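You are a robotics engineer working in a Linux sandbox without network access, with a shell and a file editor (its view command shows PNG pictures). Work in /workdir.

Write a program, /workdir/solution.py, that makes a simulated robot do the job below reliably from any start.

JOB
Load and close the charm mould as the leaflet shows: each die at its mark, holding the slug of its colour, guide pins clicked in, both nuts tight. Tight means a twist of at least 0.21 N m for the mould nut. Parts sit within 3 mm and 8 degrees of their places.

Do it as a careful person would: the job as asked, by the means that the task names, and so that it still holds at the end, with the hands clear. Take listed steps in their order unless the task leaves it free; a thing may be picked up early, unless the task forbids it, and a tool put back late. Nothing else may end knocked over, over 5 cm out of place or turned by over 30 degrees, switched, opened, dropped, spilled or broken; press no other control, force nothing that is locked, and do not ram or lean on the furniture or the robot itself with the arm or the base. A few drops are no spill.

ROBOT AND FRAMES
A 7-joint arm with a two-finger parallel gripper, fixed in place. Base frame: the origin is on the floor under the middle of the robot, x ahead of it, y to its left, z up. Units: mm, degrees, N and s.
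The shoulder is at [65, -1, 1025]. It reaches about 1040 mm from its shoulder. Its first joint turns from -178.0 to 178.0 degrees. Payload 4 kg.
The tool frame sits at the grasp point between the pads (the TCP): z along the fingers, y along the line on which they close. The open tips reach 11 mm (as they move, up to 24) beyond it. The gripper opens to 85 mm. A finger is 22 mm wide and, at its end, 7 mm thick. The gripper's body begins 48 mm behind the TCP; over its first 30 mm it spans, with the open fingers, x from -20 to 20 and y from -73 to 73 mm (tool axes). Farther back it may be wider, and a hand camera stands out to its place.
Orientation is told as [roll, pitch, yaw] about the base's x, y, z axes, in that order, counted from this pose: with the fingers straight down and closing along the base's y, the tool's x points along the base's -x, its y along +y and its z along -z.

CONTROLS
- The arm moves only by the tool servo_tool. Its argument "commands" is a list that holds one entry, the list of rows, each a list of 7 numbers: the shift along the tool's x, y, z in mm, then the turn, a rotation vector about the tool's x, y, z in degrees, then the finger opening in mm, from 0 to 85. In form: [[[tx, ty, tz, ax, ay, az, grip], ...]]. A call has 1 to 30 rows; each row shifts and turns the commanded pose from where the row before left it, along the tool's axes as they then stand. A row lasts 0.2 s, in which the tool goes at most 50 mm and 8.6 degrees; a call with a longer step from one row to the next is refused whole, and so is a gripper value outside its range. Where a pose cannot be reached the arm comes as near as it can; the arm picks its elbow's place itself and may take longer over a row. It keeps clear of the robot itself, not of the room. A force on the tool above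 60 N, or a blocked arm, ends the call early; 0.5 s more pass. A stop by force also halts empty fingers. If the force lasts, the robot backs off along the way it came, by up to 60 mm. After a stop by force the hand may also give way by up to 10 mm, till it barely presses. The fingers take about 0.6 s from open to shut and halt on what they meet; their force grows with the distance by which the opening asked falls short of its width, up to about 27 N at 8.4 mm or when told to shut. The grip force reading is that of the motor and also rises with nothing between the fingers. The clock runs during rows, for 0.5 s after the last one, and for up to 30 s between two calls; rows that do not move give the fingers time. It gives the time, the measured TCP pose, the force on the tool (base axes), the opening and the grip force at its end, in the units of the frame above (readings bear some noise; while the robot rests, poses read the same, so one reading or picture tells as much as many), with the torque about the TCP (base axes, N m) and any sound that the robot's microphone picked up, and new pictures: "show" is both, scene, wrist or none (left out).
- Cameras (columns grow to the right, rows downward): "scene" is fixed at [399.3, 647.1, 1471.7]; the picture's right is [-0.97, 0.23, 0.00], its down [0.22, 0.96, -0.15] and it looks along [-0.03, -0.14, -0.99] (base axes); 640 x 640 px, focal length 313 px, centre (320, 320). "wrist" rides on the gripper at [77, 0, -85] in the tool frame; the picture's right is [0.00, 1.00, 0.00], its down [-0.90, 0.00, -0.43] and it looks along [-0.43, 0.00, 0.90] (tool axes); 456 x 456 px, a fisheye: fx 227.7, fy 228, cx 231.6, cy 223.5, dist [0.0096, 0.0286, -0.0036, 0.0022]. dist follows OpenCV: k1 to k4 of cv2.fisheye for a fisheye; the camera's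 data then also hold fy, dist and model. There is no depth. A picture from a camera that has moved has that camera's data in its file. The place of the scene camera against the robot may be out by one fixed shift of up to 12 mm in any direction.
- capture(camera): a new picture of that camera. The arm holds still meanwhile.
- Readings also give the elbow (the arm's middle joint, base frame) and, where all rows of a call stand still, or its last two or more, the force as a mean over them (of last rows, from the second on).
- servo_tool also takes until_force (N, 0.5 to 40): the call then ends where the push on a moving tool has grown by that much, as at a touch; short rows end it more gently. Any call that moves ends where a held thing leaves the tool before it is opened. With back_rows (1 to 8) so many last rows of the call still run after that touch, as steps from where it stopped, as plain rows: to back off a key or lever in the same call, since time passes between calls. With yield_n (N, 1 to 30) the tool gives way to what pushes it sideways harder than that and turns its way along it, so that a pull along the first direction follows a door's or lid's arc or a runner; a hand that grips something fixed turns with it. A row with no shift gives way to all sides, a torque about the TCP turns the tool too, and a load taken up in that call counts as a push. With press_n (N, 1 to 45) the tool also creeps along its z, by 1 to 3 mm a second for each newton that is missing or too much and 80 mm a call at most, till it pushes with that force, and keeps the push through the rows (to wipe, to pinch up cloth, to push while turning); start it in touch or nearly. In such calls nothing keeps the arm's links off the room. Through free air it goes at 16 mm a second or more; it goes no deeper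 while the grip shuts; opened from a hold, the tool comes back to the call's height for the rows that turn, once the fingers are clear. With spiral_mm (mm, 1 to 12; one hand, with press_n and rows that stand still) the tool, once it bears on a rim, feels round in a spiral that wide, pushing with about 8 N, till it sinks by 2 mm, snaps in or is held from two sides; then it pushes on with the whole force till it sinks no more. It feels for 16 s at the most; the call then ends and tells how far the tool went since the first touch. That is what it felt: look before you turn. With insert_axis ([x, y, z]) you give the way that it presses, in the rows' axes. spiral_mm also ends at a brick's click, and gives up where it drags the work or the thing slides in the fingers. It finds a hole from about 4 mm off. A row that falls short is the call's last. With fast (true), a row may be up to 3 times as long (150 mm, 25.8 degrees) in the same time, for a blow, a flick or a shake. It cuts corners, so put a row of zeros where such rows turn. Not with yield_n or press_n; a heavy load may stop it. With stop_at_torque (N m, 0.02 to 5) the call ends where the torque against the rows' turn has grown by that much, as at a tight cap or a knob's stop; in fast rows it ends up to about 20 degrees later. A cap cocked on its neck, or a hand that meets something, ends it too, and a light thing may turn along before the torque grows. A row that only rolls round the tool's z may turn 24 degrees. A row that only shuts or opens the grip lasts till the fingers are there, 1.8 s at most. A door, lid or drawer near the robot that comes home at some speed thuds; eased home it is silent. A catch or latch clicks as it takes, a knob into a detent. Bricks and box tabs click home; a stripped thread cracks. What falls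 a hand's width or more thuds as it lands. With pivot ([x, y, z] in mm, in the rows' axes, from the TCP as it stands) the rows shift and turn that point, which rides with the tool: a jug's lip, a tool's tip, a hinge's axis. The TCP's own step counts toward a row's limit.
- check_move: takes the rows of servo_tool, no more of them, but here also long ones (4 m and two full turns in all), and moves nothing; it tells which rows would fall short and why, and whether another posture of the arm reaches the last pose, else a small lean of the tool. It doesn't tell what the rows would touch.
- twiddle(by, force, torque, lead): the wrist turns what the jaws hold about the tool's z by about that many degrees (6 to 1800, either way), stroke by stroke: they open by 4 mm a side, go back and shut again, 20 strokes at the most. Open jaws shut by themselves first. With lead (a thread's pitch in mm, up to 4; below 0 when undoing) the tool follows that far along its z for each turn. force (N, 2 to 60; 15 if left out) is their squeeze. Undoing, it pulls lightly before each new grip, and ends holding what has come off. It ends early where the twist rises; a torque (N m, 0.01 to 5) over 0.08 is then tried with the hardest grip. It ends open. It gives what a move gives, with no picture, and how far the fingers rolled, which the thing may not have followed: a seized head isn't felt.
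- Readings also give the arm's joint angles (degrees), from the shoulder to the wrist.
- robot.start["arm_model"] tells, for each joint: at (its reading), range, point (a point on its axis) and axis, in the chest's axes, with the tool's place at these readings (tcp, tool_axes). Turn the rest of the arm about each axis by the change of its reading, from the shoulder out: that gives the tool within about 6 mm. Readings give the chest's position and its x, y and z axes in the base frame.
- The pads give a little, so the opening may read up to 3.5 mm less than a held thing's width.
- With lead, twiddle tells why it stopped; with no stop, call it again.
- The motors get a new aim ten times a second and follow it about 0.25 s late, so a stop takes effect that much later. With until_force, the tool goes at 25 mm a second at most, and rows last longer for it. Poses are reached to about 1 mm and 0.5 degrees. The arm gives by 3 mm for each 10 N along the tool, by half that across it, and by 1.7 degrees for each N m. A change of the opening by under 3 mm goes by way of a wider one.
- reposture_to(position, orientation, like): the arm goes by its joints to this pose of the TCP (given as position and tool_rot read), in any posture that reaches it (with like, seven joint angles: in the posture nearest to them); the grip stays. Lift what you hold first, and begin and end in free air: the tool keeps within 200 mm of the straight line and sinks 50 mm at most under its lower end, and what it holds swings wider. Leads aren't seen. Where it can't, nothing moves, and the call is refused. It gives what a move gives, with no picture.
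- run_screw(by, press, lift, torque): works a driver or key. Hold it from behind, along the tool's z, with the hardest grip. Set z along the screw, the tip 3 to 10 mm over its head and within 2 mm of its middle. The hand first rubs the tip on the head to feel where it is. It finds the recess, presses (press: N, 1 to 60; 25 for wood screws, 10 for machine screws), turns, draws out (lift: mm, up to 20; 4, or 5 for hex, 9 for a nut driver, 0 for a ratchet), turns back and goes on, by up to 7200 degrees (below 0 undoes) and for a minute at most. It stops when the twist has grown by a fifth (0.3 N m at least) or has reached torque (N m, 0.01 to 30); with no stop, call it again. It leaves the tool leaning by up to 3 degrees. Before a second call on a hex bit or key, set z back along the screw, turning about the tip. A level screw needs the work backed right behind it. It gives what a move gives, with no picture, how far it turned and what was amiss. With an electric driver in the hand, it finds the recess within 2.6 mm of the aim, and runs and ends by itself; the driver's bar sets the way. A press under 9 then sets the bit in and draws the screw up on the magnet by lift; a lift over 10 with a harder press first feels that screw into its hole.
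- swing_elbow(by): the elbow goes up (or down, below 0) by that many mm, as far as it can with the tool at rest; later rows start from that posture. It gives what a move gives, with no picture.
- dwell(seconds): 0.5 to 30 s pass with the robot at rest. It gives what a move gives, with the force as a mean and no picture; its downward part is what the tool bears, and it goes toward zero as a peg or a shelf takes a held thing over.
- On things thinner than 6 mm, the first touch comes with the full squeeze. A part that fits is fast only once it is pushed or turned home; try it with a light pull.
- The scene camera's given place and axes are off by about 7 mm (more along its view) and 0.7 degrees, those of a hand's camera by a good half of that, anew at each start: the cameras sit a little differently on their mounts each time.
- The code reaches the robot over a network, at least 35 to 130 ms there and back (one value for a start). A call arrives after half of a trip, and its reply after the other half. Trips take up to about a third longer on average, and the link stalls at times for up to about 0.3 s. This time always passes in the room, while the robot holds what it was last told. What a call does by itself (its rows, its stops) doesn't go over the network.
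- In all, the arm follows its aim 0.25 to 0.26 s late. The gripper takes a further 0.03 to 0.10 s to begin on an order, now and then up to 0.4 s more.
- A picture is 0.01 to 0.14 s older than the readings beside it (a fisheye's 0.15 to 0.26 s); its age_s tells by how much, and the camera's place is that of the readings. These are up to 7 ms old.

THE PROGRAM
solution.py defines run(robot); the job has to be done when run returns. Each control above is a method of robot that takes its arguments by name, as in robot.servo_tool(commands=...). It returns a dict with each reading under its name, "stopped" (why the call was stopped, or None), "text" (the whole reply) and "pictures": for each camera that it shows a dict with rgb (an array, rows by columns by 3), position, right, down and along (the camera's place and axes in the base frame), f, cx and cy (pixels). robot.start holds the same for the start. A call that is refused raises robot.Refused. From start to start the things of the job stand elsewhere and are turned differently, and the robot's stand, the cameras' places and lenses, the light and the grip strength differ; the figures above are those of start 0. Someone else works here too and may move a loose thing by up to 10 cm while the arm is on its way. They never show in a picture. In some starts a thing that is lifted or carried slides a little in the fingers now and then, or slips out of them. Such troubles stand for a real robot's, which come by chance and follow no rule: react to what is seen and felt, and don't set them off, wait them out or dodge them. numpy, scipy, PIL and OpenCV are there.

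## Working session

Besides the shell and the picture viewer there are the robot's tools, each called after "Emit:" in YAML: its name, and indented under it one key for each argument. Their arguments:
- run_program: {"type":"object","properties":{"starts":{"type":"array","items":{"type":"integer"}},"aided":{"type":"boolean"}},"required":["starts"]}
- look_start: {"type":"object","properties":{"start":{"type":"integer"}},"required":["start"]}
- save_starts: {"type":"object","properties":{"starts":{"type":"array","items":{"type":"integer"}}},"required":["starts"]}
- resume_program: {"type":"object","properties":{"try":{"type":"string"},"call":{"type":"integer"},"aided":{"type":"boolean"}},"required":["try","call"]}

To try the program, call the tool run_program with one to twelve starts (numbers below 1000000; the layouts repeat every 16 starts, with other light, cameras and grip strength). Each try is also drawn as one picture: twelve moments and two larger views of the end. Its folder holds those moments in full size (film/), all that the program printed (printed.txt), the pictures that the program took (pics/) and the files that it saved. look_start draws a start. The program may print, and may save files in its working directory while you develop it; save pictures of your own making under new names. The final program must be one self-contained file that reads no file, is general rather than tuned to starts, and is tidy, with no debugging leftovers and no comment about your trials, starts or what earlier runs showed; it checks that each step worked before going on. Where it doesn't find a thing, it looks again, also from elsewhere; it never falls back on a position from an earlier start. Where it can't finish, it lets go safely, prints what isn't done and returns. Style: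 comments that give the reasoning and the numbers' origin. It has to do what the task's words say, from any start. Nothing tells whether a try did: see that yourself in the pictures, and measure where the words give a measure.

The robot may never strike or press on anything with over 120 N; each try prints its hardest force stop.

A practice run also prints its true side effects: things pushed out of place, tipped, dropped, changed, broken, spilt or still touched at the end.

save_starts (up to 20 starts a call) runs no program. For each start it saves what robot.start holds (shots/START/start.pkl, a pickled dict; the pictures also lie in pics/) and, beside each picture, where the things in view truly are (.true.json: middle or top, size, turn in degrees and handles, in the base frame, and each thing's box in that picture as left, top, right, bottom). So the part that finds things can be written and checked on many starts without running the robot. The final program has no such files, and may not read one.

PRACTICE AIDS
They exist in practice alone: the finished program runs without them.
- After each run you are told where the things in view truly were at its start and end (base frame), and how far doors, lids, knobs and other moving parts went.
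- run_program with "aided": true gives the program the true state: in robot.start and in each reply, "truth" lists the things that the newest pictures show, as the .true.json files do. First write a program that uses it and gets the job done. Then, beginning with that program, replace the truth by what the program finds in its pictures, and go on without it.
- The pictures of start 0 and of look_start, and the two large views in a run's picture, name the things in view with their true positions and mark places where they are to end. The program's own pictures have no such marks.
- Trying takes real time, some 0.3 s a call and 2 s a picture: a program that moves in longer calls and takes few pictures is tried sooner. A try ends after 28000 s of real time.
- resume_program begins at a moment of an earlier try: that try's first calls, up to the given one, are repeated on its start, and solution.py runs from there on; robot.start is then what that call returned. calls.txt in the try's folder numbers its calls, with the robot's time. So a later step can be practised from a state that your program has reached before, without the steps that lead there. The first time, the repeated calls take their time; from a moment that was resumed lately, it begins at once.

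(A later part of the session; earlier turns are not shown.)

Emit:
run_program:
  starts: [166,172,157,146,149,155]

```text
start 166: the program ran to its end; ended at 1163 s after 568 calls; force stops 0; side effects: none; picture: runs/024_start166/film.png
truly, at the start (base frame, mm): mould base middle [286.0, 619.0, 822.0], turned 11.0 degrees; heart die middle [358.0, 280.0, 791.0], turned -26.0 degrees; plastic slug middle [386.0, 416.0, 796.0], turned -45.0 degrees; star die middle [314.0, 409.0, 800.0], turned -45.0 degrees; plastic slug middle [459.0, 342.0, 796.0], turned -45.0 degrees; flower die middle [421.0, 236.0, 796.0], turned -24.0 degrees; plastic slug middle [331.0, 454.0, 796.0], turned 47.0 degrees; butterfly die middle [305.0, 340.0, 791.0], turned 47.0 degrees; plastic slug middle [423.0, 379.0, 796.0], turned -45.0 degrees; pressure plate middle [484.0, 428.0, 814.0], turned -45.0 degrees; steel collar middle [575.0, 294.0, 794.0], turned 40.0 degrees; steel collar middle [634.0, 353.0, 789.0], turned 124.0 degrees; guide pin middle [626.0, 301.0, 817.0], turned -45.0 degrees; mould nut middle [496.0, 232.0, 794.0], turned -45.0 degrees; guide pin middle [587.0, 262.0, 817.0], turned -45.0 degrees; mould nut middle [484.0, 158.0, 785.0], turned -175.0 degrees
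truly, at the end (base frame, mm): mould base middle [291.0, 612.0, 822.0], turned 8.0 degrees; flower die middle [316.0, 615.0, 808.0], turned 8.0 degrees; pressure plate middle [291.0, 613.0, 844.0], turned 8.0 degrees; steel collar middle [182.0, 581.0, 842.0], turned 37.0 degrees; guide pin middle [401.0, 607.0, 825.0], turned -52.0 degrees; mould nut middle [182.0, 580.0, 852.0], turned -75.0 degrees; guide pin middle [182.0, 618.0, 824.0], turned -52.0 degrees; mould nut middle [400.0, 644.0, 853.0], turned 139.0 degrees; mould parts board middle [474.0, 354.0, 791.0], turned -45.0 degrees; heart charm middle [523.0, 610.0, 785.0], turned -45.0 degrees; baking paper middle [722.0, 452.0, 782.0]; baking paper middle [744.0, 471.0, 782.0]; baking paper middle [757.0, 457.0, 781.0]; rose charm middle [495.0, 658.0, 785.0], turned -45.0 degrees; marbled plastic slab middle [737.0, 511.0, 783.0], turned -45.0 degrees; star charm middle [551.0, 653.0, 784.0], turned -45.0 degrees
Setback: the arm was stopped: stopped in row 1: the force on the tool changed by as much as was asked; the commanded pose now lies on the row's line, as far along as the tool got.
Setback: the collar had to be set aside first.
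Setback: the collar had to be set aside first.

start 172: the program ran to its end; ended at 931 s after 512 calls; force stops 0; side effects: none; picture: runs/024_start172/film.png
truly, at the start (base frame, mm): mould base middle [320.0, 569.0, 822.0], turned 30.0 degrees; heart die middle [471.0, 215.0, 796.0], turned 136.0 degrees; plastic slug middle [469.0, 340.0, 796.0], turned 177.0 degrees; star die middle [396.0, 339.0, 800.0], turned -44.0 degrees; plastic slug middle [544.0, 276.0, 796.0], turned -44.0 degrees; flower die middle [522.0, 187.0, 800.0], turned 126.0 degrees; plastic slug middle [431.0, 384.0, 796.0], turned -44.0 degrees; butterfly die middle [442.0, 281.0, 800.0], turned -10.0 degrees; plastic slug middle [519.0, 316.0, 796.0], turned 66.0 degrees; pressure plate middle [566.0, 362.0, 814.0], turned -44.0 degrees; steel collar middle [315.0, 384.0, 785.0], turned -4.0 degrees; steel collar middle [368.0, 414.0, 785.0], turned -36.0 degrees; guide pin middle [711.0, 238.0, 817.0], turned -44.0 degrees; mould nut middle [550.0, 95.0, 785.0], turned -158.0 degrees; guide pin middle [673.0, 198.0, 817.0], turned -44.0 degrees; mould nut middle [625.0, 126.0, 794.0], turned -44.0 degrees
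truly, at the end (base frame, mm): mould base middle [321.0, 568.0, 822.0], turned 29.0 degrees; pressure plate middle [321.0, 568.0, 844.0], turned -151.0 degrees; steel collar middle [232.0, 498.0, 842.0], turned -4.0 degrees; steel collar middle [410.0, 637.0, 842.0], turned -10.0 degrees; guide pin middle [426.0, 603.0, 825.0], turned -30.0 degrees; mould nut middle [232.0, 499.0, 852.0], turned 168.0 degrees; guide pin middle [217.0, 533.0, 824.0], turned -45.0 degrees; mould nut middle [411.0, 637.0, 853.0], turned -72.0 degrees; mould parts board middle [557.0, 287.0, 791.0], turned -44.0 degrees; heart charm middle [594.0, 539.0, 785.0], turned -45.0 degrees; baking paper middle [793.0, 381.0, 782.0]; baking paper middle [815.0, 401.0, 782.0]; baking paper middle [827.0, 386.0, 781.0]; marbled plastic slab middle [808.0, 441.0, 783.0], turned -45.0 degrees; rose charm middle [566.0, 587.0, 785.0], turned -45.0 degrees; star charm middle [621.0, 582.0, 784.0], turned -45.0 degrees

start 157: the program ran to its end; ended at 1025 s after 564 calls; force stops 0; side effects: none; picture: runs/024_start157/film.png
truly, at the start (base frame, mm): mould base middle [268.0, 649.0, 822.0], turned -134.0 degrees; heart die middle [369.0, 283.0, 800.0], turned -45.0 degrees; plastic slug middle [351.0, 381.0, 796.0], turned -45.0 degrees; star die middle [207.0, 375.0, 791.0], turned -86.0 degrees; plastic slug middle [414.0, 301.0, 796.0], turned -114.0 degrees; flower die middle [431.0, 241.0, 800.0], turned -30.0 degrees; plastic slug middle [314.0, 417.0, 796.0], turned -45.0 degrees; butterfly die middle [336.0, 337.0, 800.0], turned 55.0 degrees; plastic slug middle [387.0, 344.0, 796.0], turned -45.0 degrees; pressure plate middle [449.0, 393.0, 814.0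], turned -45.0 degrees; steel collar middle [306.0, 552.0, 785.0], turned -4.0 degrees; steel collar middle [620.0, 298.0, 785.0], turned -98.0 degrees; guide pin middle [590.0, 265.0, 817.0], turned -45.0 degrees; mould nut middle [461.0, 197.0, 794.0], turned -45.0 degrees; guide pin middle [551.0, 226.0, 817.0], turned -45.0 degrees; mould nut middle [438.0, 124.0, 785.0], turned 129.0 degrees
truly, at the end (base frame, mm): mould base middle [270.0, 649.0, 822.0], turned -135.0 degrees; pressure plate middle [270.0, 649.0, 844.0], turned -135.0 degrees; steel collar middle [203.0, 557.0, 841.0], turned -115.0 degrees; mould nut middle [337.0, 740.0, 854.0], turned -78.0 degrees; guide pin middle [179.0, 587.0, 824.0], turned -45.0 degrees; mould nut middle [202.0, 558.0, 852.0], turned 85.0 degrees; mould parts board middle [438.0, 318.0, 791.0], turned -45.0 degrees; heart charm middle [488.0, 574.0, 785.0], turned -45.0 degrees; baking paper middle [686.0, 416.0, 782.0]; baking paper middle [708.0, 436.0, 782.0]; rose charm middle [460.0, 623.0, 785.0], turned -45.0 degrees; baking paper middle [721.0, 422.0, 781.0]; marbled plastic slab middle [702.0, 476.0, 783.0], turned -45.0 degrees; star charm middle [515.0, 617.0, 784.0], turned -45.0 degrees; silicone spatula middle [612.0, 573.0, 783.0], turned -46.0 degrees
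Setback: the blue slug is not where it was.
Setback: the collar does not sit in its place.

start 146: the program ran to its end; ended at 1112 s after 641 calls; force stops 0; side effects: none; picture: runs/024_start146/film.png
truly, at the start (base frame, mm): mould base middle [205.0, 693.0, 822.0], turned -136.0 degrees; heart die middle [440.0, 354.0, 800.0], turned -45.0 degrees; plastic slug middle [415.0, 466.0, 796.0], turned 139.0 degrees; star die middle [337.0, 452.0, 800.0], turned -57.0 degrees; plastic slug middle [496.0, 366.0, 796.0], turned -94.0 degrees; flower die middle [455.0, 253.0, 791.0], turned 35.0 degrees; plastic slug middle [384.0, 488.0, 796.0], turned -45.0 degrees; butterfly die middle [382.0, 421.0, 800.0], turned 141.0 degrees; plastic slug middle [458.0, 415.0, 796.0], turned -45.0 degrees; pressure plate middle [520.0, 463.0, 814.0], turned -45.0 degrees; steel collar middle [359.0, 333.0, 785.0], turned -162.0 degrees; steel collar middle [523.0, 206.0, 785.0], turned -16.0 degrees; guide pin middle [661.0, 336.0, 817.0], turned -45.0 degrees; mould nut middle [522.0, 289.0, 794.0], turned 0.0 degrees; guide pin middle [622.0, 297.0, 817.0], turned -45.0 degrees; mould nut middle [597.0, 243.0, 794.0], turned 155.0 degrees
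truly, at the end (base frame, mm): mould base middle [204.0, 693.0, 822.0], turned -136.0 degrees; heart die middle [256.0, 743.0, 807.0], turned -136.0 degrees; star die middle [222.0, 710.0, 807.0], turned -136.0 degrees; flower die middle [187.0, 677.0, 807.0], turned 44.0 degrees; butterfly die middle [153.0, 643.0, 807.0], turned 134.0 degrees; pressure plate middle [204.0, 693.0, 844.0], turned -135.0 degrees; steel collar middle [137.0, 603.0, 841.0], turned -23.0 degrees; guide pin middle [296.0, 754.0, 824.0], turned -47.0 degrees; mould nut middle [273.0, 784.0, 852.0], turned -30.0 degrees; guide pin middle [113.0, 632.0, 824.0], turned -47.0 degrees; mould nut middle [136.0, 603.0, 852.0], turned 123.0 degrees; mould parts board middle [509.0, 389.0, 791.0], turned -45.0 degrees; heart charm middle [559.0, 645.0, 785.0], turned -45.0 degrees; baking paper middle [757.0, 487.0, 782.0]; baking paper middle [779.0, 507.0, 782.0]; baking paper middle [792.0, 493.0, 781.0]

start 149: the program ran to its end; ended at 1125 s after 604 calls; force stops 0; side effects: none; picture: runs/024_start149/film.png
truly, at the start (base frame, mm): mould base middle [127.0, 692.0, 822.0], turned -141.0 degrees; heart die middle [334.0, 389.0, 800.0], turned -45.0 degrees; plastic slug middle [315.0, 487.0, 796.0], turned -45.0 degrees; star die middle [205.0, 462.0, 797.0], turned 61.0 degrees; plastic slug middle [399.0, 386.0, 796.0], turned 138.0 degrees; flower die middle [379.0, 344.0, 800.0], turned -45.0 degrees; plastic slug middle [290.0, 526.0, 796.0], turned 146.0 degrees; butterfly die middle [267.0, 431.0, 800.0], turned 36.0 degrees; plastic slug middle [373.0, 448.0, 796.0], turned 96.0 degrees; pressure plate middle [413.0, 499.0, 814.0], turned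 -45.0 degrees; steel collar middle [283.0, 356.0, 785.0], turned 106.0 degrees; steel collar middle [325.0, 306.0, 785.0], turned 40.0 degrees; guide pin middle [555.0, 371.0, 817.0], turned -45.0 degrees; mould nut middle [426.0, 303.0, 794.0], turned -45.0 degrees; guide pin middle [516.0, 333.0, 817.0], turned -45.0 degrees; mould nut middle [467.0, 262.0, 794.0], turned -45.0 degrees
truly, at the end (base frame, mm): mould base middle [127.0, 692.0, 822.0], turned -141.0 degrees; pressure plate middle [127.0, 691.0, 844.0], turned -141.0 degrees; steel collar middle [51.0, 608.0, 841.0], turned 39.0 degrees; guide pin middle [223.0, 744.0, 824.0], turned -37.0 degrees; mould nut middle [203.0, 776.0, 852.0], turned -86.0 degrees; guide pin middle [30.0, 640.0, 824.0], turned -51.0 degrees; mould nut middle [50.0, 608.0, 852.0], turned -78.0 degrees; mould parts board middle [403.0, 424.0, 791.0], turned -45.0 degrees; heart charm middle [453.0, 680.0, 785.0], turned -45.0 degrees; baking paper middle [651.0, 522.0, 782.0]; baking paper middle [673.0, 542.0, 782.0]; baking paper middle [686.0, 528.0, 781.0]; marbled plastic slab middle [666.0, 582.0, 783.0], turned -45.0 degrees; rose charm middle [424.0, 729.0, 785.0], turned -45.0 degrees; star charm middle [480.0, 723.0, 784.0], turned -45.0 degrees; silicone spatula middle [577.0, 679.0, 783.0], turned -46.0 degrees
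Setback: the arm was stopped: stopped in row 2: the force on the tool changed by as much as was asked; the commanded pose now lies on the row's line, as far along as the tool got.

start 155: the program ran to its end; ended at 936 s after 509 calls; force stops 0; side effects: none; picture: runs/024_start155/film.png
truly, at the start (base frame, mm): mould base middle [162.0, 503.0, 822.0], turned -157.0 degrees; heart die middle [297.0, 219.0, 796.0], turned 113.0 degrees; plastic slug middle [315.0, 345.0, 796.0], turned -45.0 degrees; star die middle [189.0, 315.0, 791.0], turned 2.0 degrees; plastic slug middle [389.0, 272.0, 796.0], turned -45.0 degrees; flower die middle [379.0, 202.0, 800.0], turned -45.0 degrees; plastic slug middle [279.0, 382.0, 796.0], turned -45.0 degrees; butterfly die middle [261.0, 255.0, 796.0], turned 158.0 degrees; plastic slug middle [352.0, 308.0, 796.0], turned -45.0 degrees; pressure plate middle [414.0, 357.0, 814.0], turned -45.0 degrees; steel collar middle [401.0, 127.0, 785.0], turned -138.0 degrees; steel collar middle [567.0, 278.0, 785.0], turned -142.0 degrees; guide pin middle [555.0, 230.0, 817.0], turned -45.0 degrees; mould nut middle [426.0, 161.0, 794.0], turned -45.0 degrees; guide pin middle [516.0, 191.0, 817.0], turned -45.0 degrees; mould nut middle [485.0, 148.0, 794.0], turned 140.0 degrees
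truly, at the end (base frame, mm): mould base middle [162.0, 502.0, 822.0], turned -157.0 degrees; pressure plate middle [162.0, 501.0, 844.0], turned -157.0 degrees; steel collar middle [66.0, 443.0, 841.0], turned -139.0 degrees; steel collar middle [259.0, 561.0, 842.0], turned -149.0 degrees; guide pin middle [269.0, 525.0, 824.0], turned -38.0 degrees; mould nut middle [259.0, 561.0, 852.0], turned -87.0 degrees; guide pin middle [55.0, 479.0, 824.0], turned -35.0 degrees; mould nut middle [65.0, 443.0, 852.0], turned 104.0 degrees; mould parts board middle [403.0, 283.0, 791.0], turned -45.0 degrees; heart charm middle [453.0, 539.0, 785.0], turned -45.0 degrees; baking paper middle [651.0, 381.0, 782.0]; baking paper middle [673.0, 400.0, 782.0]; baking paper middle [686.0, 386.0, 781.0]; marbled plastic slab middle [667.0, 440.0, 783.0], turned -45.0 degrees; rose charm middle [425.0, 587.0, 785.0], turned -45.0 degrees; star charm middle [480.0, 582.0, 784.0], turned -45.0 degrees
Setback: the jaws did not close on the blue slug.
```

```bash
cd /workdir/dev; cat plain.py | head -30; ls ../runs/024_start157 ../runs/024_start157/film | tr '\n' ' '; ls ../runs/024_start157/pics | wc -l; ls ../runs/024_start157/pics | tail -4; cat ../runs/024_start157/pics/$(ls ../runs/024_start157/pics | grep json | tail -1) | tr -d ' \n' | cut -c1-500
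```

```text
from lib import *
import json
from PIL import Image
CT=np.array([[0,1,0],[-0.9026,0,-0.4305],[-0.4305,0,0.9026]]).T
class Plain:
    def __init__(s,name):
        s.dir=glob.glob(f'/workdir/runs/{name}*/pics')[0]
        s.ids=sorted(int(os.path.basename(f)[:3]) if os.path.basename(f)[3]=='_' else int(os.path.basename(f)[:4]) for f in glob.glob(s.dir+'/*_wrist.png'))
        s.m0=Pose(LENS@CT); cf=s.dir+'/../cal.pkl'
        if os.path.exists(cf): s.mount=Pose(*pickle.load(open(cf,'rb')))
        else:
            s.mount=s.m0; s.mount,_=calibrate([s.view(i,6) for i in s.ids[1:16]],s.m0); pickle.dump((s.mount.p,s.mount.R),open(cf,'wb'))
    def reply(s,i,w):
        j=json.load(open(f'{s.dir}/{i:03d}_wrist.json')); j['rgb']=np.array(Image.open(f'{s.dir}/{i:03d}_wrist.png').convert('RGB'))
        C=np.array([j[k] for k in ('right','down','along')]).T; R=Rotation.from_matrix(C@CT.T).as_matrix()
        return dict(position=np.array(j['position'])-R@LENS,tool_rot=Rotation.from_matrix(R@FINGERS_DOWN.T).as_euler('xyz',degrees=True),grip_width=w,pictures=dict(wrist=j))
    def view(s,i,w=27): return View(s.reply(i,w),s.mount)
def closed(base,nutz=46.8):
    P=[]
    for K,(x,y) in [(PLATE,(0,0))]+[(PIN,p) for p in PIN_HOLES]+[(COLLAR,p) for p in STUDS]+[(NUT,p) for p in STUDS]:
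        t=Thing(K,None); t.seat=Pose((x,y,nutz if K is NUT else K.seat)); t.pose=base.pose@t.seat; P.append(t)
    return P
../runs/024_start157: calls.txt film film.png pics printed.txt solution.py  ../runs/024_start157/film: 00_0s.png 01_39s.png 02_88s.png 03_129s.png 04_183s.png 05_257s.png 06_318s.png 07_444s.png 08_612s.png 09_759s.png 10_887s.png 11_1025s.png 276
607_wrist.json
607_wrist.png
619_wrist.json
619_wrist.png
{"position":[423.0,393.5,1180.0],"right":[0.9846,0.1748,0.002],"down":[0.157,-0.8887,0.4306],"along":[0.077,-0.4237,-0.9026],"f":227.7,"cx":231.6,"cy":223.5,"fy":228.0,"dist":[0.0096,0.0286,-0.0036,0.0022],"model":"fisheye","age_s":0.253}
```

```bash
cd /workdir; ls; ls runs | tail -20; wc -l solution.py; md5sum solution.py
```

```text
__pycache__
dev
pics
runs
shots
solution.py
start0
util_show.py
util_show2.py
021_start134
021_start141
022_start144
022_start145
022_start147
022_start150
022_start153
022_start156
023_start113
023_start124
023_start134
023_start147
023_start150
023_start153
024_start146
024_start149
024_start155
024_start157
024_start166
024_start172
1823 solution.py
876b5d8903396fcaeafbabcb515692cb  solution.py
```

```bash
cd /workdir; ls runs/024_start157; ls runs/024_start157/pics | tail -20; cat runs/024_start157/printed.txt; cat dev/mont.py
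```

```text
calls.txt
film
film.png
pics
printed.txt
solution.py
583_wrist.json
583_wrist.png
584_wrist.json
584_wrist.png
586_wrist.json
586_wrist.png
587_wrist.json
587_wrist.png
588_wrist.json
588_wrist.png
589_wrist.json
589_wrist.png
590_wrist.json
590_wrist.png
594_wrist.json
594_wrist.png
607_wrist.json
607_wrist.png
619_wrist.json
619_wrist.png
Setback: the blue slug is not where it was.
Setback: the collar does not sit in its place.
import sys,cv2,numpy as np
out=sys.argv[1]; cols=int(sys.argv[2]); sc=float(sys.argv[3]); fs=sys.argv[4:]
ims=[cv2.imread(f) for f in fs]
h,w=ims[0].shape[:2]; h=int(h*sc); w=int(w*sc)
ims=[cv2.resize(i,(w,h),interpolation=cv2.INTER_CUBIC if sc>1 else cv2.INTER_AREA) for i in ims]
for i,f in zip(ims,fs): cv2.putText(i,f.split('/')[-1][:-4],(4,14),0,.45,(0,255,255),1)
while len(ims)%cols: ims.append(np.zeros_like(ims[0]))
cv2.imwrite(out,np.vstack([np.hstack(ims[i:i+cols]) for i in range(0,len(ims),cols)]))
```

View /workdir/runs/024_start157/film.png

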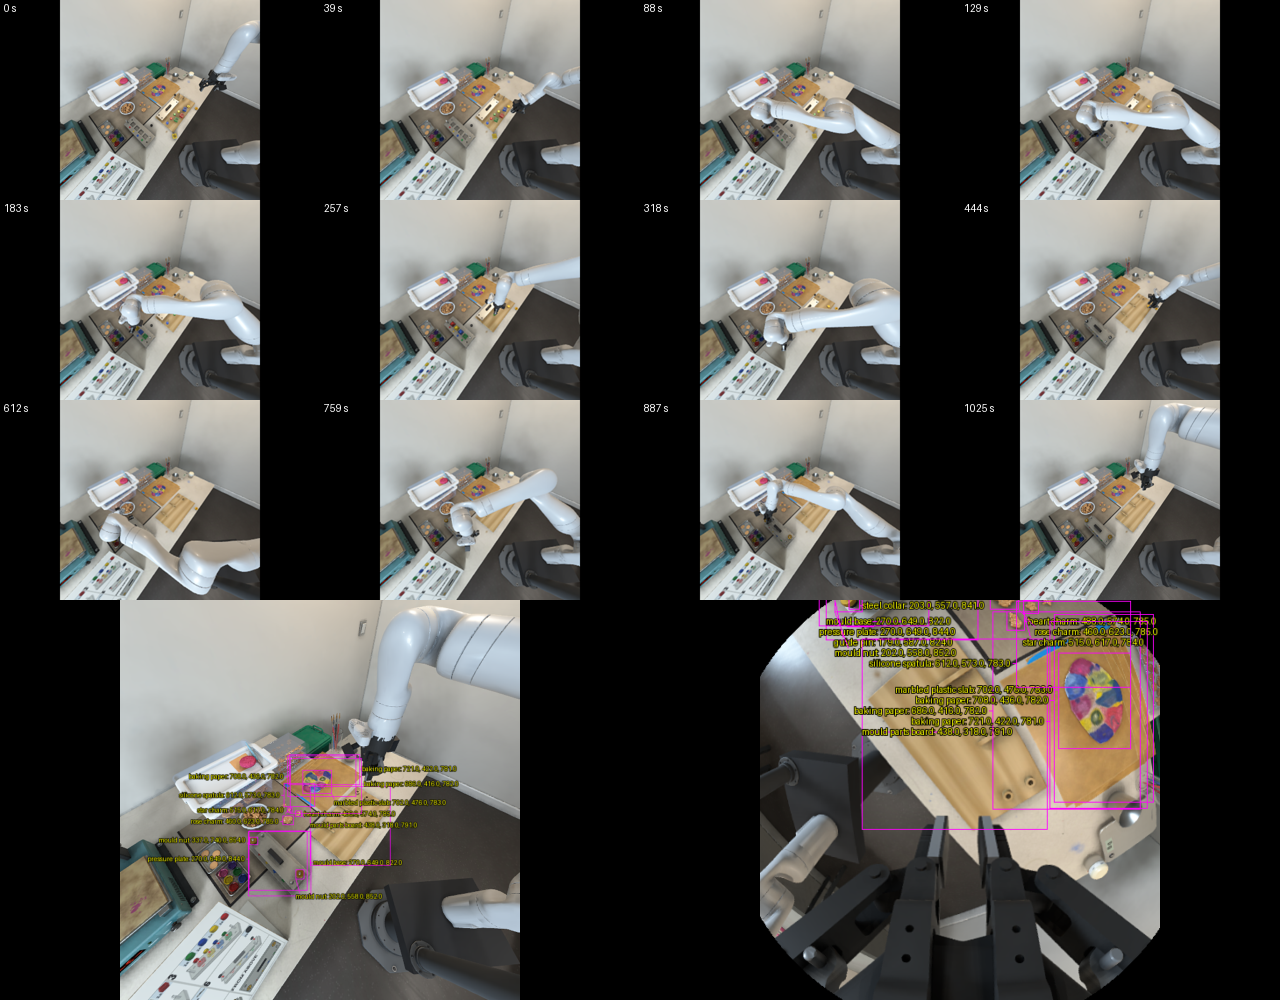

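```bash
cd /workdir; sed -n 1,520p solution.py
```

```text
"""Loads and closes the charm mould.

The wrist camera is calibrated on the scene itself, every part is found by its colour and measured by
fitting its outline in several pictures, each grip is planned against a height map of what stands
around, and each placing is checked by touch and by a picture. Units: mm, degrees, N, N m.
"""
import collections
import contextlib
import functools
import itertools

import cv2
import numpy as np
from scipy import ndimage
from scipy.optimize import least_squares
from scipy.spatial.transform import Rotation

X, Y, UP = np.eye(3)
FINGERS_DOWN = np.diag([-1.0, 1.0, -1.0])


class Setback(Exception):
    """A step went wrong in a way that a fresh look and another try may cure."""


def turn(axis, degrees):
    """Rotation matrices about an axis; degrees may be an array."""
    vectors = np.multiply.outer(np.asarray(degrees, float), np.asarray(axis, float))
    return Rotation.from_rotvec(vectors.reshape(-1, 3), degrees=True).as_matrix().reshape(*vectors.shape, 3)


def rotvec(matrix):
    return Rotation.from_matrix(matrix).as_rotvec(degrees=True)


def norm(v):
    return np.linalg.norm(v, axis=-1)


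def unit(v):
    return v / (norm(v)[..., None] + 1e-12)


def dot(a, b):
    return np.sum(a * b, axis=-1)


def wrap(degrees):
    return (degrees + 180.0) % 360.0 - 180.0


def angle(a, b):
    return np.degrees(np.arccos(np.clip(dot(unit(a), unit(b)), -1.0, 1.0)))


def angle_about(axis, a, b):
    return np.degrees(np.arctan2(dot(np.cross(a, b), axis), dot(a, b)))


def heading(v):
    return np.degrees(np.arctan2(v[..., 1], v[..., 0]))


def swing(a, b):
    """The smallest turn that takes direction a to direction b."""
    return turn(unit(np.cross(a, b)), angle(a, b))


def ramp(value, zero, one):
    return np.clip((value - zero) / (one - zero), 0.0, 1.0)


def hand_axes(yaw, lean=0.0):
    """Fingers down, leaning about their closing line; a positive lean lifts the camera."""
    return turn(UP, yaw) @ turn(Y, lean) @ FINGERS_DOWN


class Pose:
    """A place and three axes (the columns of R). Called on points, it carries them out of its frame."""

    def __init__(self, p, R=np.eye(3)):
        self.p, self.R = np.array(p, float), np.array(R, float)

    def __call__(self, points):
        return np.asarray(points, float) @ self.R.T + self.p

    def __matmul__(self, other):
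        return Pose(self(other.p), self.R @ other.R)

    def __add__(self, shift):
        return Pose(self.p + shift, self.R)

    @property
    def inverse(self):
        return Pose(-self.p @ self.R, self.R.T)

    def turned(self, rotation, about):
        return Pose(about + rotation @ (self.p - about), rotation @ self.R)


# ---------------------------------------------------------------------------------------------- arm

def tool_pose(reply):
    return Pose(reply["position"], Rotation.from_euler("xyz", reply["tool_rot"], degrees=True).as_matrix() @ FINGERS_DOWN)


class Arm:
    """Absolute moves on top of servo_tool's relative rows."""

    def __init__(self, robot):
        self.robot = robot
        self.reply = robot.start
        self.opening, self.heard = 85.0, ""
        self.aim = self.pose
        model = robot.start["arm_model"]
        joints = np.array(model["point"], float)
        self.shoulder = np.array([*joints[0, :2], joints[1, 2]]) + robot.start["chest position"]
        self.upper = norm(joints[3] - joints[1])
        self.fore = norm(joints[5] - joints[3])
        self.hand = norm(np.array(model["tcp"]) - joints[5])

    @property
    def pose(self):
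        return tool_pose(self.reply)

    @property
    def width(self):
        return self.reply["grip_width"]

    def bearing(self, p):
        return heading(p - self.shoulder)

    def posture(self, p, R):
        """Joint angles for tool poses with the elbow straight up, and the reach left over."""
        tool = R[..., 2]
        wrist = p - self.hand * tool - self.shoulder
        span = np.clip(norm(wrist), abs(self.upper - self.fore) + 1e-3, self.upper + self.fore - 1e-3)
        at_shoulder = np.arccos((self.upper ** 2 + span ** 2 - self.fore ** 2) / (2 * self.upper * span))
        at_elbow = np.arccos((span ** 2 - self.upper ** 2 - self.fore ** 2) / (2 * self.upper * self.fore))
        lift = np.radians(angle(wrist, UP)) - at_shoulder
        out = unit(wrist * [1, 1, 0])
        fore = np.sin(lift + at_elbow)[..., None] * out + np.cos(lift + at_elbow)[..., None] * UP
        hinge = unit(np.cross(fore, tool))
        joints = [heading(wrist), np.degrees(lift), 0 * lift, np.degrees(at_elbow),
                  angle_about(-fore, np.cross(UP, out), hinge), angle(fore, tool),
                  angle_about(-tool, hinge, -R[..., 1])]
        return np.stack(joints, -1), self.upper + self.fore - norm(wrist)

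    def strain(self, p, R):
        """0 for an easy pose, growing toward the joints' limits, infinite beyond them."""
        joints, spare = self.posture(p, R)
        q = np.abs(joints)
        near = np.stack([ramp(spare, 45, 8), ramp(q[..., 3], 125, 140), ramp(q[..., 4], 50, 100),
                         ramp(q[..., 5], 30, 12), ramp(q[..., 5], 100, 113), ramp(q[..., 6], 100, 155)])
        return np.where(near.max(0) < 1, (near ** 2).sum(0), np.inf)

    def unwound_yaw(self, pose):
        """The hand's yaw, counted so that it never jumps across the last joint's gap."""
        yaw = heading(swing(pose.R[:, 2], -UP) @ pose.R[:, 1]) - 90
        middle = self.bearing(pose.p) - 180
        return middle + wrap(yaw - middle)

    def path(self, start, end, step=48.0, degrees=8.2):
        """Poses along the straight line, spaced within a row's limits of 50 mm and 8.6 degrees."""
        yaw0, yaw1 = self.unwound_yaw(start), self.unwound_yaw(end)
        tilt0, tilt1 = (rotvec(swing(-UP, pose.R[:, 2])) for pose in (start, end))
        for count in itertools.count(max(int(np.ceil(norm(end.p - start.p) / step)), int(abs(yaw1 - yaw0) / 2 / degrees), 1)):
            share = np.linspace(0, 1, count + 1)
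            axes = Rotation.from_rotvec(tilt0 + share[:, None] * (tilt1 - tilt0), degrees=True).as_matrix() \
                @ hand_axes(yaw0 + share * (yaw1 - yaw0))
            if norm(rotvec(axes[1:] @ axes[:-1].transpose(0, 2, 1))).max() <= degrees:
                return [Pose(start.p + s * (end.p - start.p), R) for s, R in zip(share[1:], axes[1:])]

    def follow(self, poses, still=0, opening=None, **options):
        """Goes through the poses and then rests for some rows, in which the fingers go to the opening."""
        poses = [self.aim, *poses]
        steps = [a.inverse @ b for a, b in zip(poses, poses[1:])]
        rows = [[*step.p, *rotvec(step.R), self.opening] for step in steps]
        if opening is not None:
            self.opening = float(np.clip(opening, 0, 85))
        rows += [[0] * 6 + [self.opening]] * still
        show = options.pop("show", "none")
        for k in range(0, len(rows), 30):
            self.reply = self.robot.servo_tool(commands=[[[float(v) for v in row] for row in rows[k:k + 30]]],
                                               show=show if k + 30 >= len(rows) else "none", **options)
            self.heard += self.reply.get("heard", "")
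            if self.reply["stopped"] or any("out of reach" in key for key in self.reply):
                self.aim = self.pose
                if "row's line" in str(self.reply["stopped"]):
                    # Touches are made on straight moves, and leave the commanded pose on that line.
                    way = unit(poses[-1].p - poses[0].p)
                    self.aim = poses[0] + way * dot(self.pose.p - poses[0].p, way)
                return False
        # Sticking joints cost up to 3 mm and a load 0.3 mm a newton; a larger miss means that the count is off.
        lost = norm(self.pose.p - poses[-1].p) > 5 + 0.3 * norm(self.reply["contact_force"])
        self.aim = self.pose if lost else poses[-1]
        return True

    def move(self, pose, step=48.0, **options):
        return self.follow(self.path(self.aim, pose, step), **options)

    def shift(self, by, step=48.0, **options):
        return self.move(self.aim + by, step, **options)

    def grip(self, opening):
        self.follow([], still=1, opening=opening)

    def settle(self, goal):
        """Goes to the pose. The joints stick and slip by about 0.7 mm, so only a larger miss is worth mending."""
        went = self.move(goal, step=20, still=1)
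        off = goal.p - self.pose.p
        return went and (norm(off[:2]) < 0.8 or self.shift(0.7 * off, still=1))

    def press(self, newtons, down, poses=(), **options):
        """Pushes along the direction with a steady force, at rest or through the poses. A hard push takes longer to build."""
        self.follow(poses, still=max(newtons // 2, 3), press_n=newtons, insert_axis=(down @ self.aim.R).tolist(), **options)
        self.aim = self.pose

    def twist(self, point):
        """The torque that resists a clockwise turn about the upright through the point."""
        return self.reply["ft_torque"][2] + np.cross(self.pose.p - point, self.reply["contact_force"])[2] / 1000

    def square_elbow(self):
        """Turning the hand lets the elbow creep sideways, toward the post on the robot's stand."""
        if not -40 < self.reply["joint angles"][2] < 22:
            with contextlib.suppress(self.robot.Refused):
                self.reply = self.robot.reposture_to(position=self.reply["position"], orientation=self.reply["tool_rot"],
                                                     like=self.posture(self.pose.p, self.pose.R)[0].tolist())
                self.aim = self.pose


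# ------------------------------------------------------------------------------------------- shapes

class Solid:
    """A box, or an upright cylinder if it is given two sizes (diameter, height)."""

    def __init__(self, size, at=(0, 0, 0), colour=None, outlined=True, bevel=0.0):
        self.round = len(size) == 2
        self.half = np.array([size[0], size[-2], size[-1]]) / 2
        self.at, self.colour, self.outlined = np.array(at, float), colour, outlined
        rim = ring(2, 0, count=24)[:-1, :2] if self.round else square(2, 2, 0)[:-1, :2]
        corners = np.array([[x, y, z] for z in (-1, 1) for x, y in rim])
        self.corners = self.at + np.vstack([corners * (self.half - bevel * cut) for cut in (X + Y, UP)])

    def distance(self, points):
        """Negative inside."""
        q = np.abs(points - self.at)
        if self.round:
            return np.maximum(np.hypot(q[..., 0], q[..., 1]) - self.half[0], q[..., 2] - self.half[2])
        return (q - self.half).max(-1)

    def skin(self, step):
        ticks = [np.linspace(-h, h, int(np.ceil(2 * h / step)) + 1) for h in self.half]
        points = np.stack(np.meshgrid(*ticks), -1).reshape(-1, 3) + self.at
        depth = -self.distance(points)
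        return points[(depth > -0.3) & (depth < 0.7 * step)]


def ring(diameter, z, x=0.0, y=0.0, count=16):
    a = np.linspace(0, 2 * np.pi, count + 1)
    return np.c_[x + diameter / 2 * np.cos(a), y + diameter / 2 * np.sin(a), z + 0 * a]


def square(length, width, z, x=0.0):
    return np.array([[x + i * length / 2, j * width / 2, z] for i, j in ((1, 1), (-1, 1), (-1, -1), (1, -1), (1, 1))])


def along(line, step):
    """Evenly spaced points on a polyline, and its direction at each."""
    pieces = np.diff(line, axis=0)
    run = np.r_[0, np.cumsum(norm(pieces))]
    count = max(int(run[-1] / step), 8)
    at = (np.arange(count) + 0.5) * run[-1] / count
    k = np.searchsorted(run, at) - 1
    return line[k] + unit(pieces[k]) * (at - run[k])[:, None], unit(pieces[k])


class Kind:
    """A sort of thing: its solids, the rims drawn on its faces, and how it is gripped.

    width is what the jaws close on, top the upper end of that piece, and bite how far the fingertips
    may reach down it without meeting what the thing stands on or is set into. seat is its height over
    the base's top face when it is home, and depth how far it sinks from the first touch to there.
    sure is the score of a good fit, and askew the tilt that a fit of a level thing may show.
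    """

    def __init__(self, name, solids, rims=(), width=0.0, top=0.0, bite=0.0, seat=0.0, depth=0.0, step=3.0, sure=0.65, askew=9.0):
        self.name, self.solids, self.rims, self.step, self.sure, self.askew = name, solids, rims, step, sure, askew
        self.width, self.top, self.bite, self.seat, self.depth = width, top, bite, seat, depth
        self.round = solids[0].round
        self.corners = np.vstack([solid.corners for solid in solids])
        self.radius = norm(self.corners).max()
        self.skin = np.vstack([solid.skin(1.0 if self.radius < 50 else 1.4) for solid in solids])


# Sizes measured on the kit with the calibrated wrist camera and the jaws. The base's frame lies in its
# top face with the marks toward -y; the plate's in the middle of its slab.
POCKETS = (-72.0, -24.0, 24.0, 72.0)
MARK_Y = -32.5
PIN_HOLES = ((-108.0, 20.0), (108.0, -20.0))
STUDS = ((-112.0, -17.0), (112.0, 17.0))
SOCKETS = ((145.0, 70.0), (145.0, 15.0))
RAILS = np.array([-45.0, 58.5, 14.5])   # on the board, midway between the tops of the two rails that bear the plate
BASE_HEIGHT, STUD_TOP = 25.4, 58.0
COLOURS = ("red", "yellow", "blue", "green")

BASE = Kind("base", [Solid((260, 96, BASE_HEIGHT), (0, 0, -BASE_HEIGHT / 2), outlined=False)]
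            + [Solid((8, STUD_TOP), (x, y, STUD_TOP / 2)) for x, y in STUDS],
            [square(260, 96, 0)] + [square(33.4, 33.4, 0, x) for x in POCKETS]
            + [ring(10.5, 0, x, y) for x, y in PIN_HOLES], step=5.0)
BOARD = Kind("board", [Solid((370, 200, 9), colour="wood")]
             + [Solid((21, 16), (x, y, 12.5), outlined=False) for x, y in SOCKETS]
             + [Solid((10, 70, 10), RAILS + X * x - UP * 5, outlined=False) for x in (-65, 65)], step=8.0)
LEAFLET = Kind("leaflet", [Solid((420, 4, 270))], step=12.0)
DIE = Kind("die", [Solid((31.6, 31.6, 23), colour="own", bevel=0.4)], [ring(22.6, 11.5)], width=32, top=11.5, bite=10.5,
           seat=1.6, depth=10.0)
SLUG = Kind("slug", [Solid((20.5, 15), colour="own", bevel=1.4)], width=20.6, top=7.5, bite=8.5, seat=15.6, depth=5.0, step=2.0)
PIN = Kind("pin", [Solid((10, 56), bevel=1.2)], [ring(7.6, 28), ring(7.6, -28)], width=10, top=28, bite=20, seat=18.6, depth=10.0,
           sure=0.5, askew=5.0)
PLATE = Kind("plate", [Solid((256, 68, 8), outlined=False), Solid((68, 18, 22), (0, 0, 15), colour="dark")],
             [square(256, 68, 4)] + [ring(11.4, 4, x, y) for x, y in PIN_HOLES]
             + [ring(9.5, 4, x, y) for x, y in STUDS], width=18, top=26, bite=19, seat=27.1, depth=35.0,
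             step=5.0, sure=0.55, askew=2.5)
COLLAR = Kind("collar", [Solid((19, 10), colour="dark", bevel=0.8)], width=19.6, top=5, bite=8.5, seat=36.1, depth=27.0, step=2.0)
NUT = Kind("nut", [Solid((27.4, 11), colour="brass", bevel=1.8)], [ring(7.6, 5.5), ring(7.6, -5.5)], width=27.4, top=5.5,
           bite=9.5, seat=54.1, depth=9.5, step=2.5)


class Thing:
    def __init__(self, kind, pose, colour=None):
        self.kind, self.pose, self.colour = kind, pose, colour
        self.score = 0.0
        self.seat = None   # its pose in the base's frame, once it is home

    def copy(self):
        return Thing(self.kind, self.pose, self.colour)

    def __str__(self):
        return f"{self.colour} {self.kind.name}" if self.colour else self.kind.name

    def distance(self, points):
        local = self.pose.inverse(points)
        return np.min([solid.distance(local) for solid in self.kind.solids], axis=0)


def fingertip(opening):
    """How far the tips reach past the TCP: they swing on 57 mm links, 11 mm when open and 24 at most."""
    return np.sqrt(57.15 ** 2 - (opening / 2 - 5.8) ** 2) - 33.0


def hand_pieces(opening):
    """The hand as convex pieces in the tool frame. Each runs between two rectangles (x0, x1, y0, y1, z)."""
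    inner, tip = opening / 2, fingertip(opening)
    pieces = [[(-20, 20, -inner - 31, inner + 31, -48), (-38, 38, -inner - 31, inner + 31, -80)],
              [(-58, 44, -44, 44, -85), (-58, 44, -44, 44, -145)],      # coupling and cable box
              [(-42, 42, -42, 42, -145), (-42, 42, -42, 42, -310)],     # wrist
              [(40, 88, -48, 48, -130), (40, 88, -48, 48, -170)],       # the arm's own camera housing
              [(60, 100, -22, 22, -80), (60, 104, -22, 22, -120)]]      # the wrist camera
    for side in (-1, 1):
        knuckle = (-14, 14, side * inner, side * (inner + 31), tip - 47)
        pieces += [[(-11, 11, side * inner, side * (inner + 7), tip), knuckle],
                   [knuckle, (-20, 20, 0, side * (inner + 31), -48)]]
    return [np.array([[[[x, y, z] for y in (y0, y1)] for x in (x0, x1)] for x0, x1, y0, y1, z in piece], float)
            for piece in pieces]


# ------------------------------------------------------------------------------------------- vision

def colour_maps(rgb):
    """How surely each pixel has each of the kit's colours, from 0 to 1.

    The limits lie between the kit's hues and saturations: wood stays under 0.5 in saturation and brass
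    over 0.6; steel and table are nearly colourless and serve for the white balance.
    """
    _, sat, val = cv2.split(cv2.cvtColor(rgb, cv2.COLOR_RGB2HSV))
    neutral = (sat < 0.2) & (val > 0.45) & (val < 0.97)
    if neutral.sum() > 2000:
        cast = rgb[neutral].mean(0)
        rgb = rgb * (cast.mean() / cast) ** 0.7
    hue, sat, val = cv2.split(cv2.cvtColor(cv2.GaussianBlur(rgb, (0, 0), 0.6), cv2.COLOR_RGB2HSV))

    def tint(middle, reach, pale, full):
        return ramp(np.abs(wrap(hue - middle)), reach + 5, reach) * ramp(sat, pale, full) * ramp(val, 0.08, 0.16)

    # Glare pales the yellow parts, but leaves their hue apart from wood's.
    maps = {"red": tint(0, 14, 0.3, 0.45), "blue": tint(221, 14, 0.26, 0.4), "green": tint(128, 26, 0.2, 0.34),
            "yellow": np.maximum(tint(53, 11, 0.44, 0.58), tint(57, 9, 0.22, 0.34)), "brass": tint(39, 9, 0.47, 0.6),
            "wood": tint(37, 10, 0.17, 0.27), "dark": ramp(val, 0.52, 0.2) * ramp(sat * val, 0.16, 0.1)}
    # A steel pin has no colour of its own; it stands out from the median of its surroundings by being thin.
    root = (np.sqrt(np.clip(rgb, 0, 1)) * 255).astype(np.uint8)
    maps["thin"] = ramp(cv2.GaussianBlur(norm(root - cv2.medianBlur(root, 31).astype(np.float32)), (0, 0), 1.5), 6, 30)
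    return {name: (values * 255).astype(np.uint8) for name, values in maps.items()}


class View:
    """One picture of the wrist camera (an OpenCV fisheye)."""

    def __init__(self, reply, mount):
        picture = reply["pictures"]["wrist"]
        self.rgb = picture["rgb"].astype(np.float32) / 255
        self.focal = np.array([picture["f"], picture["fy"]])
        self.centre = np.array([picture["cx"], picture["cy"]])
        self.bend = np.r_[picture["dist"][::-1], 1.0]
        # The TCP reading and the picture's own axes are the steady readings; the mount links them to the lens.
        self.rider = Pose(reply["position"], np.array([picture[key] for key in ("right", "down", "along")]).T)
        self.tool = tool_pose(reply)
        self.camera = self.rider @ mount
        self.maps = colour_maps(self.rgb)
        self.maps["clear"] = self._clear(reply["grip_width"])

    def _clear(self, opening):
        """Set where a pixel is inside the lens's circle and not on the hand."""
        clear = np.zeros(self.rgb.shape[:2], np.uint8)
        cv2.circle(clear, self.centre.astype(int).tolist(), int(1.08 * self.focal[0]), 1, -1)
        pieces = hand_pieces(opening)
        for piece in [pieces[0], *pieces[-4:]]:
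            uv = self.project(self.tool(piece.reshape(-1, 3)))
            cv2.fillConvexPoly(clear, cv2.convexHull(uv.round().astype(np.int32)), 0)
        return cv2.erode(clear, np.ones((5, 5)), borderValue=0) * np.uint8(255)

    def project(self, points):
        q = self.camera.inverse(points)
        across = np.hypot(q[..., 0], q[..., 1]) + 1e-9
        off_axis = np.arctan2(across, q[..., 2])
        return q[..., :2] * (off_axis * np.polyval(self.bend, off_axis ** 2) / across)[..., None] * self.focal + self.centre

    def rays(self, uv):
        """Unit directions in the camera's axes."""
        flat = (uv - self.centre) / self.focal
        off_axis = bent = norm(flat)
        for _ in range(8):
            off_axis = bent / np.polyval(self.bend, off_axis ** 2)
        return np.concatenate([unit(flat) * np.sin(off_axis)[..., None], np.cos(off_axis)[..., None]], -1)

    def sample(self, name, uv):
        """The named map (or "rgb") at the pixels; uv has the shape (..., n, 2)."""
        image = self.rgb if name == "rgb" else self.maps[name]
        grid = uv.astype(np.float32).reshape(-1, uv.shape[-2], 2)
        values = (cv2.remap(image, grid, None, cv2.INTER_CUBIC) if name == "rgb"
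                  else cv2.remap(image, grid, None, cv2.INTER_LINEAR) / np.float32(255))
        return values.reshape(uv.shape[:-1] + image.shape[2:])


def calibrate(views, mount):
    """Gives the views the mount at which matched features' rays meet; returns it and the points where they do.

    The camera's given place is several millimetres off, more than the parts' play.
    """
    sift = cv2.SIFT_create(contrastThreshold=0.015, enable_precise_upscale=True)
    features = []
    for view in views:
        grey = (cv2.cvtColor(view.rgb, cv2.COLOR_RGB2GRAY) * 255).astype(np.uint8)
        mask = cv2.erode(view.maps["clear"], np.ones((13, 13)))
        spots, codes = sift.detectAndCompute(grey, mask)
        if len(spots) > 10:
            features.append((view.rider, view.rays(np.array([spot.pt for spot in spots])), codes))
    matches = [[(rider.p, rider.R, rays[k]) for (rider, rays, _), k in ((a, best.queryIdx), (b, best.trainIdx))]
               for a, b in itertools.combinations(features, 2) if norm(a[0].p - b[0].p) > 25
               for best, second in cv2.BFMatcher().knnMatch(a[2], b[2], k=2) if best.distance < 0.75 * second.distance]
    if len(matches) < 150:
        raise Setback("too little texture to calibrate the camera")
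    place, axes, rays = (np.array([[side[k] for side in match] for match in matches]) for k in range(3))

    def geometry(x):
        eyes = place + axes @ (mount.p + x[:3])
        sights = np.einsum("nkij,nkj->nki", axes, rays @ (turn(x[3:], 1) @ mount.R).T)
        return eyes[:, 0], eyes[:, 1] - eyes[:, 0], sights[:, 0], sights[:, 1]

    def misses(x):
        _, baseline, first, second = geometry(x)
        a, b = np.cross(baseline, first), np.cross(baseline, second)
        return views[0].focal[0] * dot(a, second) / np.sqrt(dot(a, a) + dot(b, b))

    x = np.zeros(6)
    for pixels in (2.0, 0.3):
        x = least_squares(misses, x, loss="cauchy", f_scale=pixels).x
    eye, baseline, first, second = geometry(x)
    across = np.cross(first, second)
    depth = dot(np.cross(baseline, second), across) / dot(across, across)
    good = (np.abs(misses(x)) < 0.6) & (norm(across) > 0.06) & (depth > 80)
    found = Pose(mount.p + x[:3], turn(x[3:], 1) @ mount.R)
    for view in views:
        view.camera = view.rider @ found
    return found, (eye + first * depth[:, None])[good]


def model_edges(thing, view, others):
    """Points on the thing's outline and rims that the view can see, their directions, and the colour inside."""
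    eye = thing.pose.inverse(view.camera.p)
    lines = [(rim, None) for rim in thing.kind.rims]
    for solid in thing.kind.solids:
        if solid.outlined:
            sights = unit(solid.corners - eye)
            flat = sights @ swing(UP, sights.mean(0))
            order = cv2.convexHull((flat[:, :2] / flat[:, 2:]).astype(np.float32), returnPoints=False)[:, 0]
            lines.append((solid.corners[np.r_[order, order[0]]], thing.colour if solid.colour == "own" else solid.colour))
    samples = [along(line, thing.kind.step) for line, _ in lines]
    points = thing.pose(np.vstack([p for p, _ in samples]))
    directions = np.vstack([d for _, d in samples]) @ thing.pose.R.T
    colours = np.concatenate([[colour or ""] * len(p) for (p, _), (_, colour) in zip(samples, lines)])
    lookout = points[:, None] + unit(view.camera.p - points)[:, None] * np.r_[2:20:3, 20:130:7][:, None]
    seen = (view.sample("clear", view.project(points)) > 0.99) & (thing.distance(lookout).min(1) > -0.5)
    for other in others:
        if other is not thing and norm(other.pose.p - thing.pose.p) < other.kind.radius + thing.kind.radius + 100:
            seen &= other.distance(lookout).min(1) > (-0.5 if other.kind.radius > 50 else 0.3)
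    return points[seen], directions[seen], colours[seen]


def picture_edges(view, points, directions, colours, reach):
    """Looks up to reach pixels across each model edge for the picture's edge.

    Returns the normal of the plane through the lens and the edge found, and how distinct that is (0 to 1).
    """
    uv = view.project(points)
    run = unit(view.project(points + directions) - uv)
    out = run[:, ::-1] * [1, -1]
    offsets = np.arange(-reach - 2, reach + 2.1, 0.5)
    across = uv[:, None] + offsets[:, None] * out[:, None]
    profile = np.mean([view.sample("rgb", across + k * run[:, None]) for k in (-1, 0, 1)], axis=0)
    slope = norm(ndimage.gaussian_filter1d(np.sqrt(np.abs(profile)), 1.3, axis=1, order=1))
```

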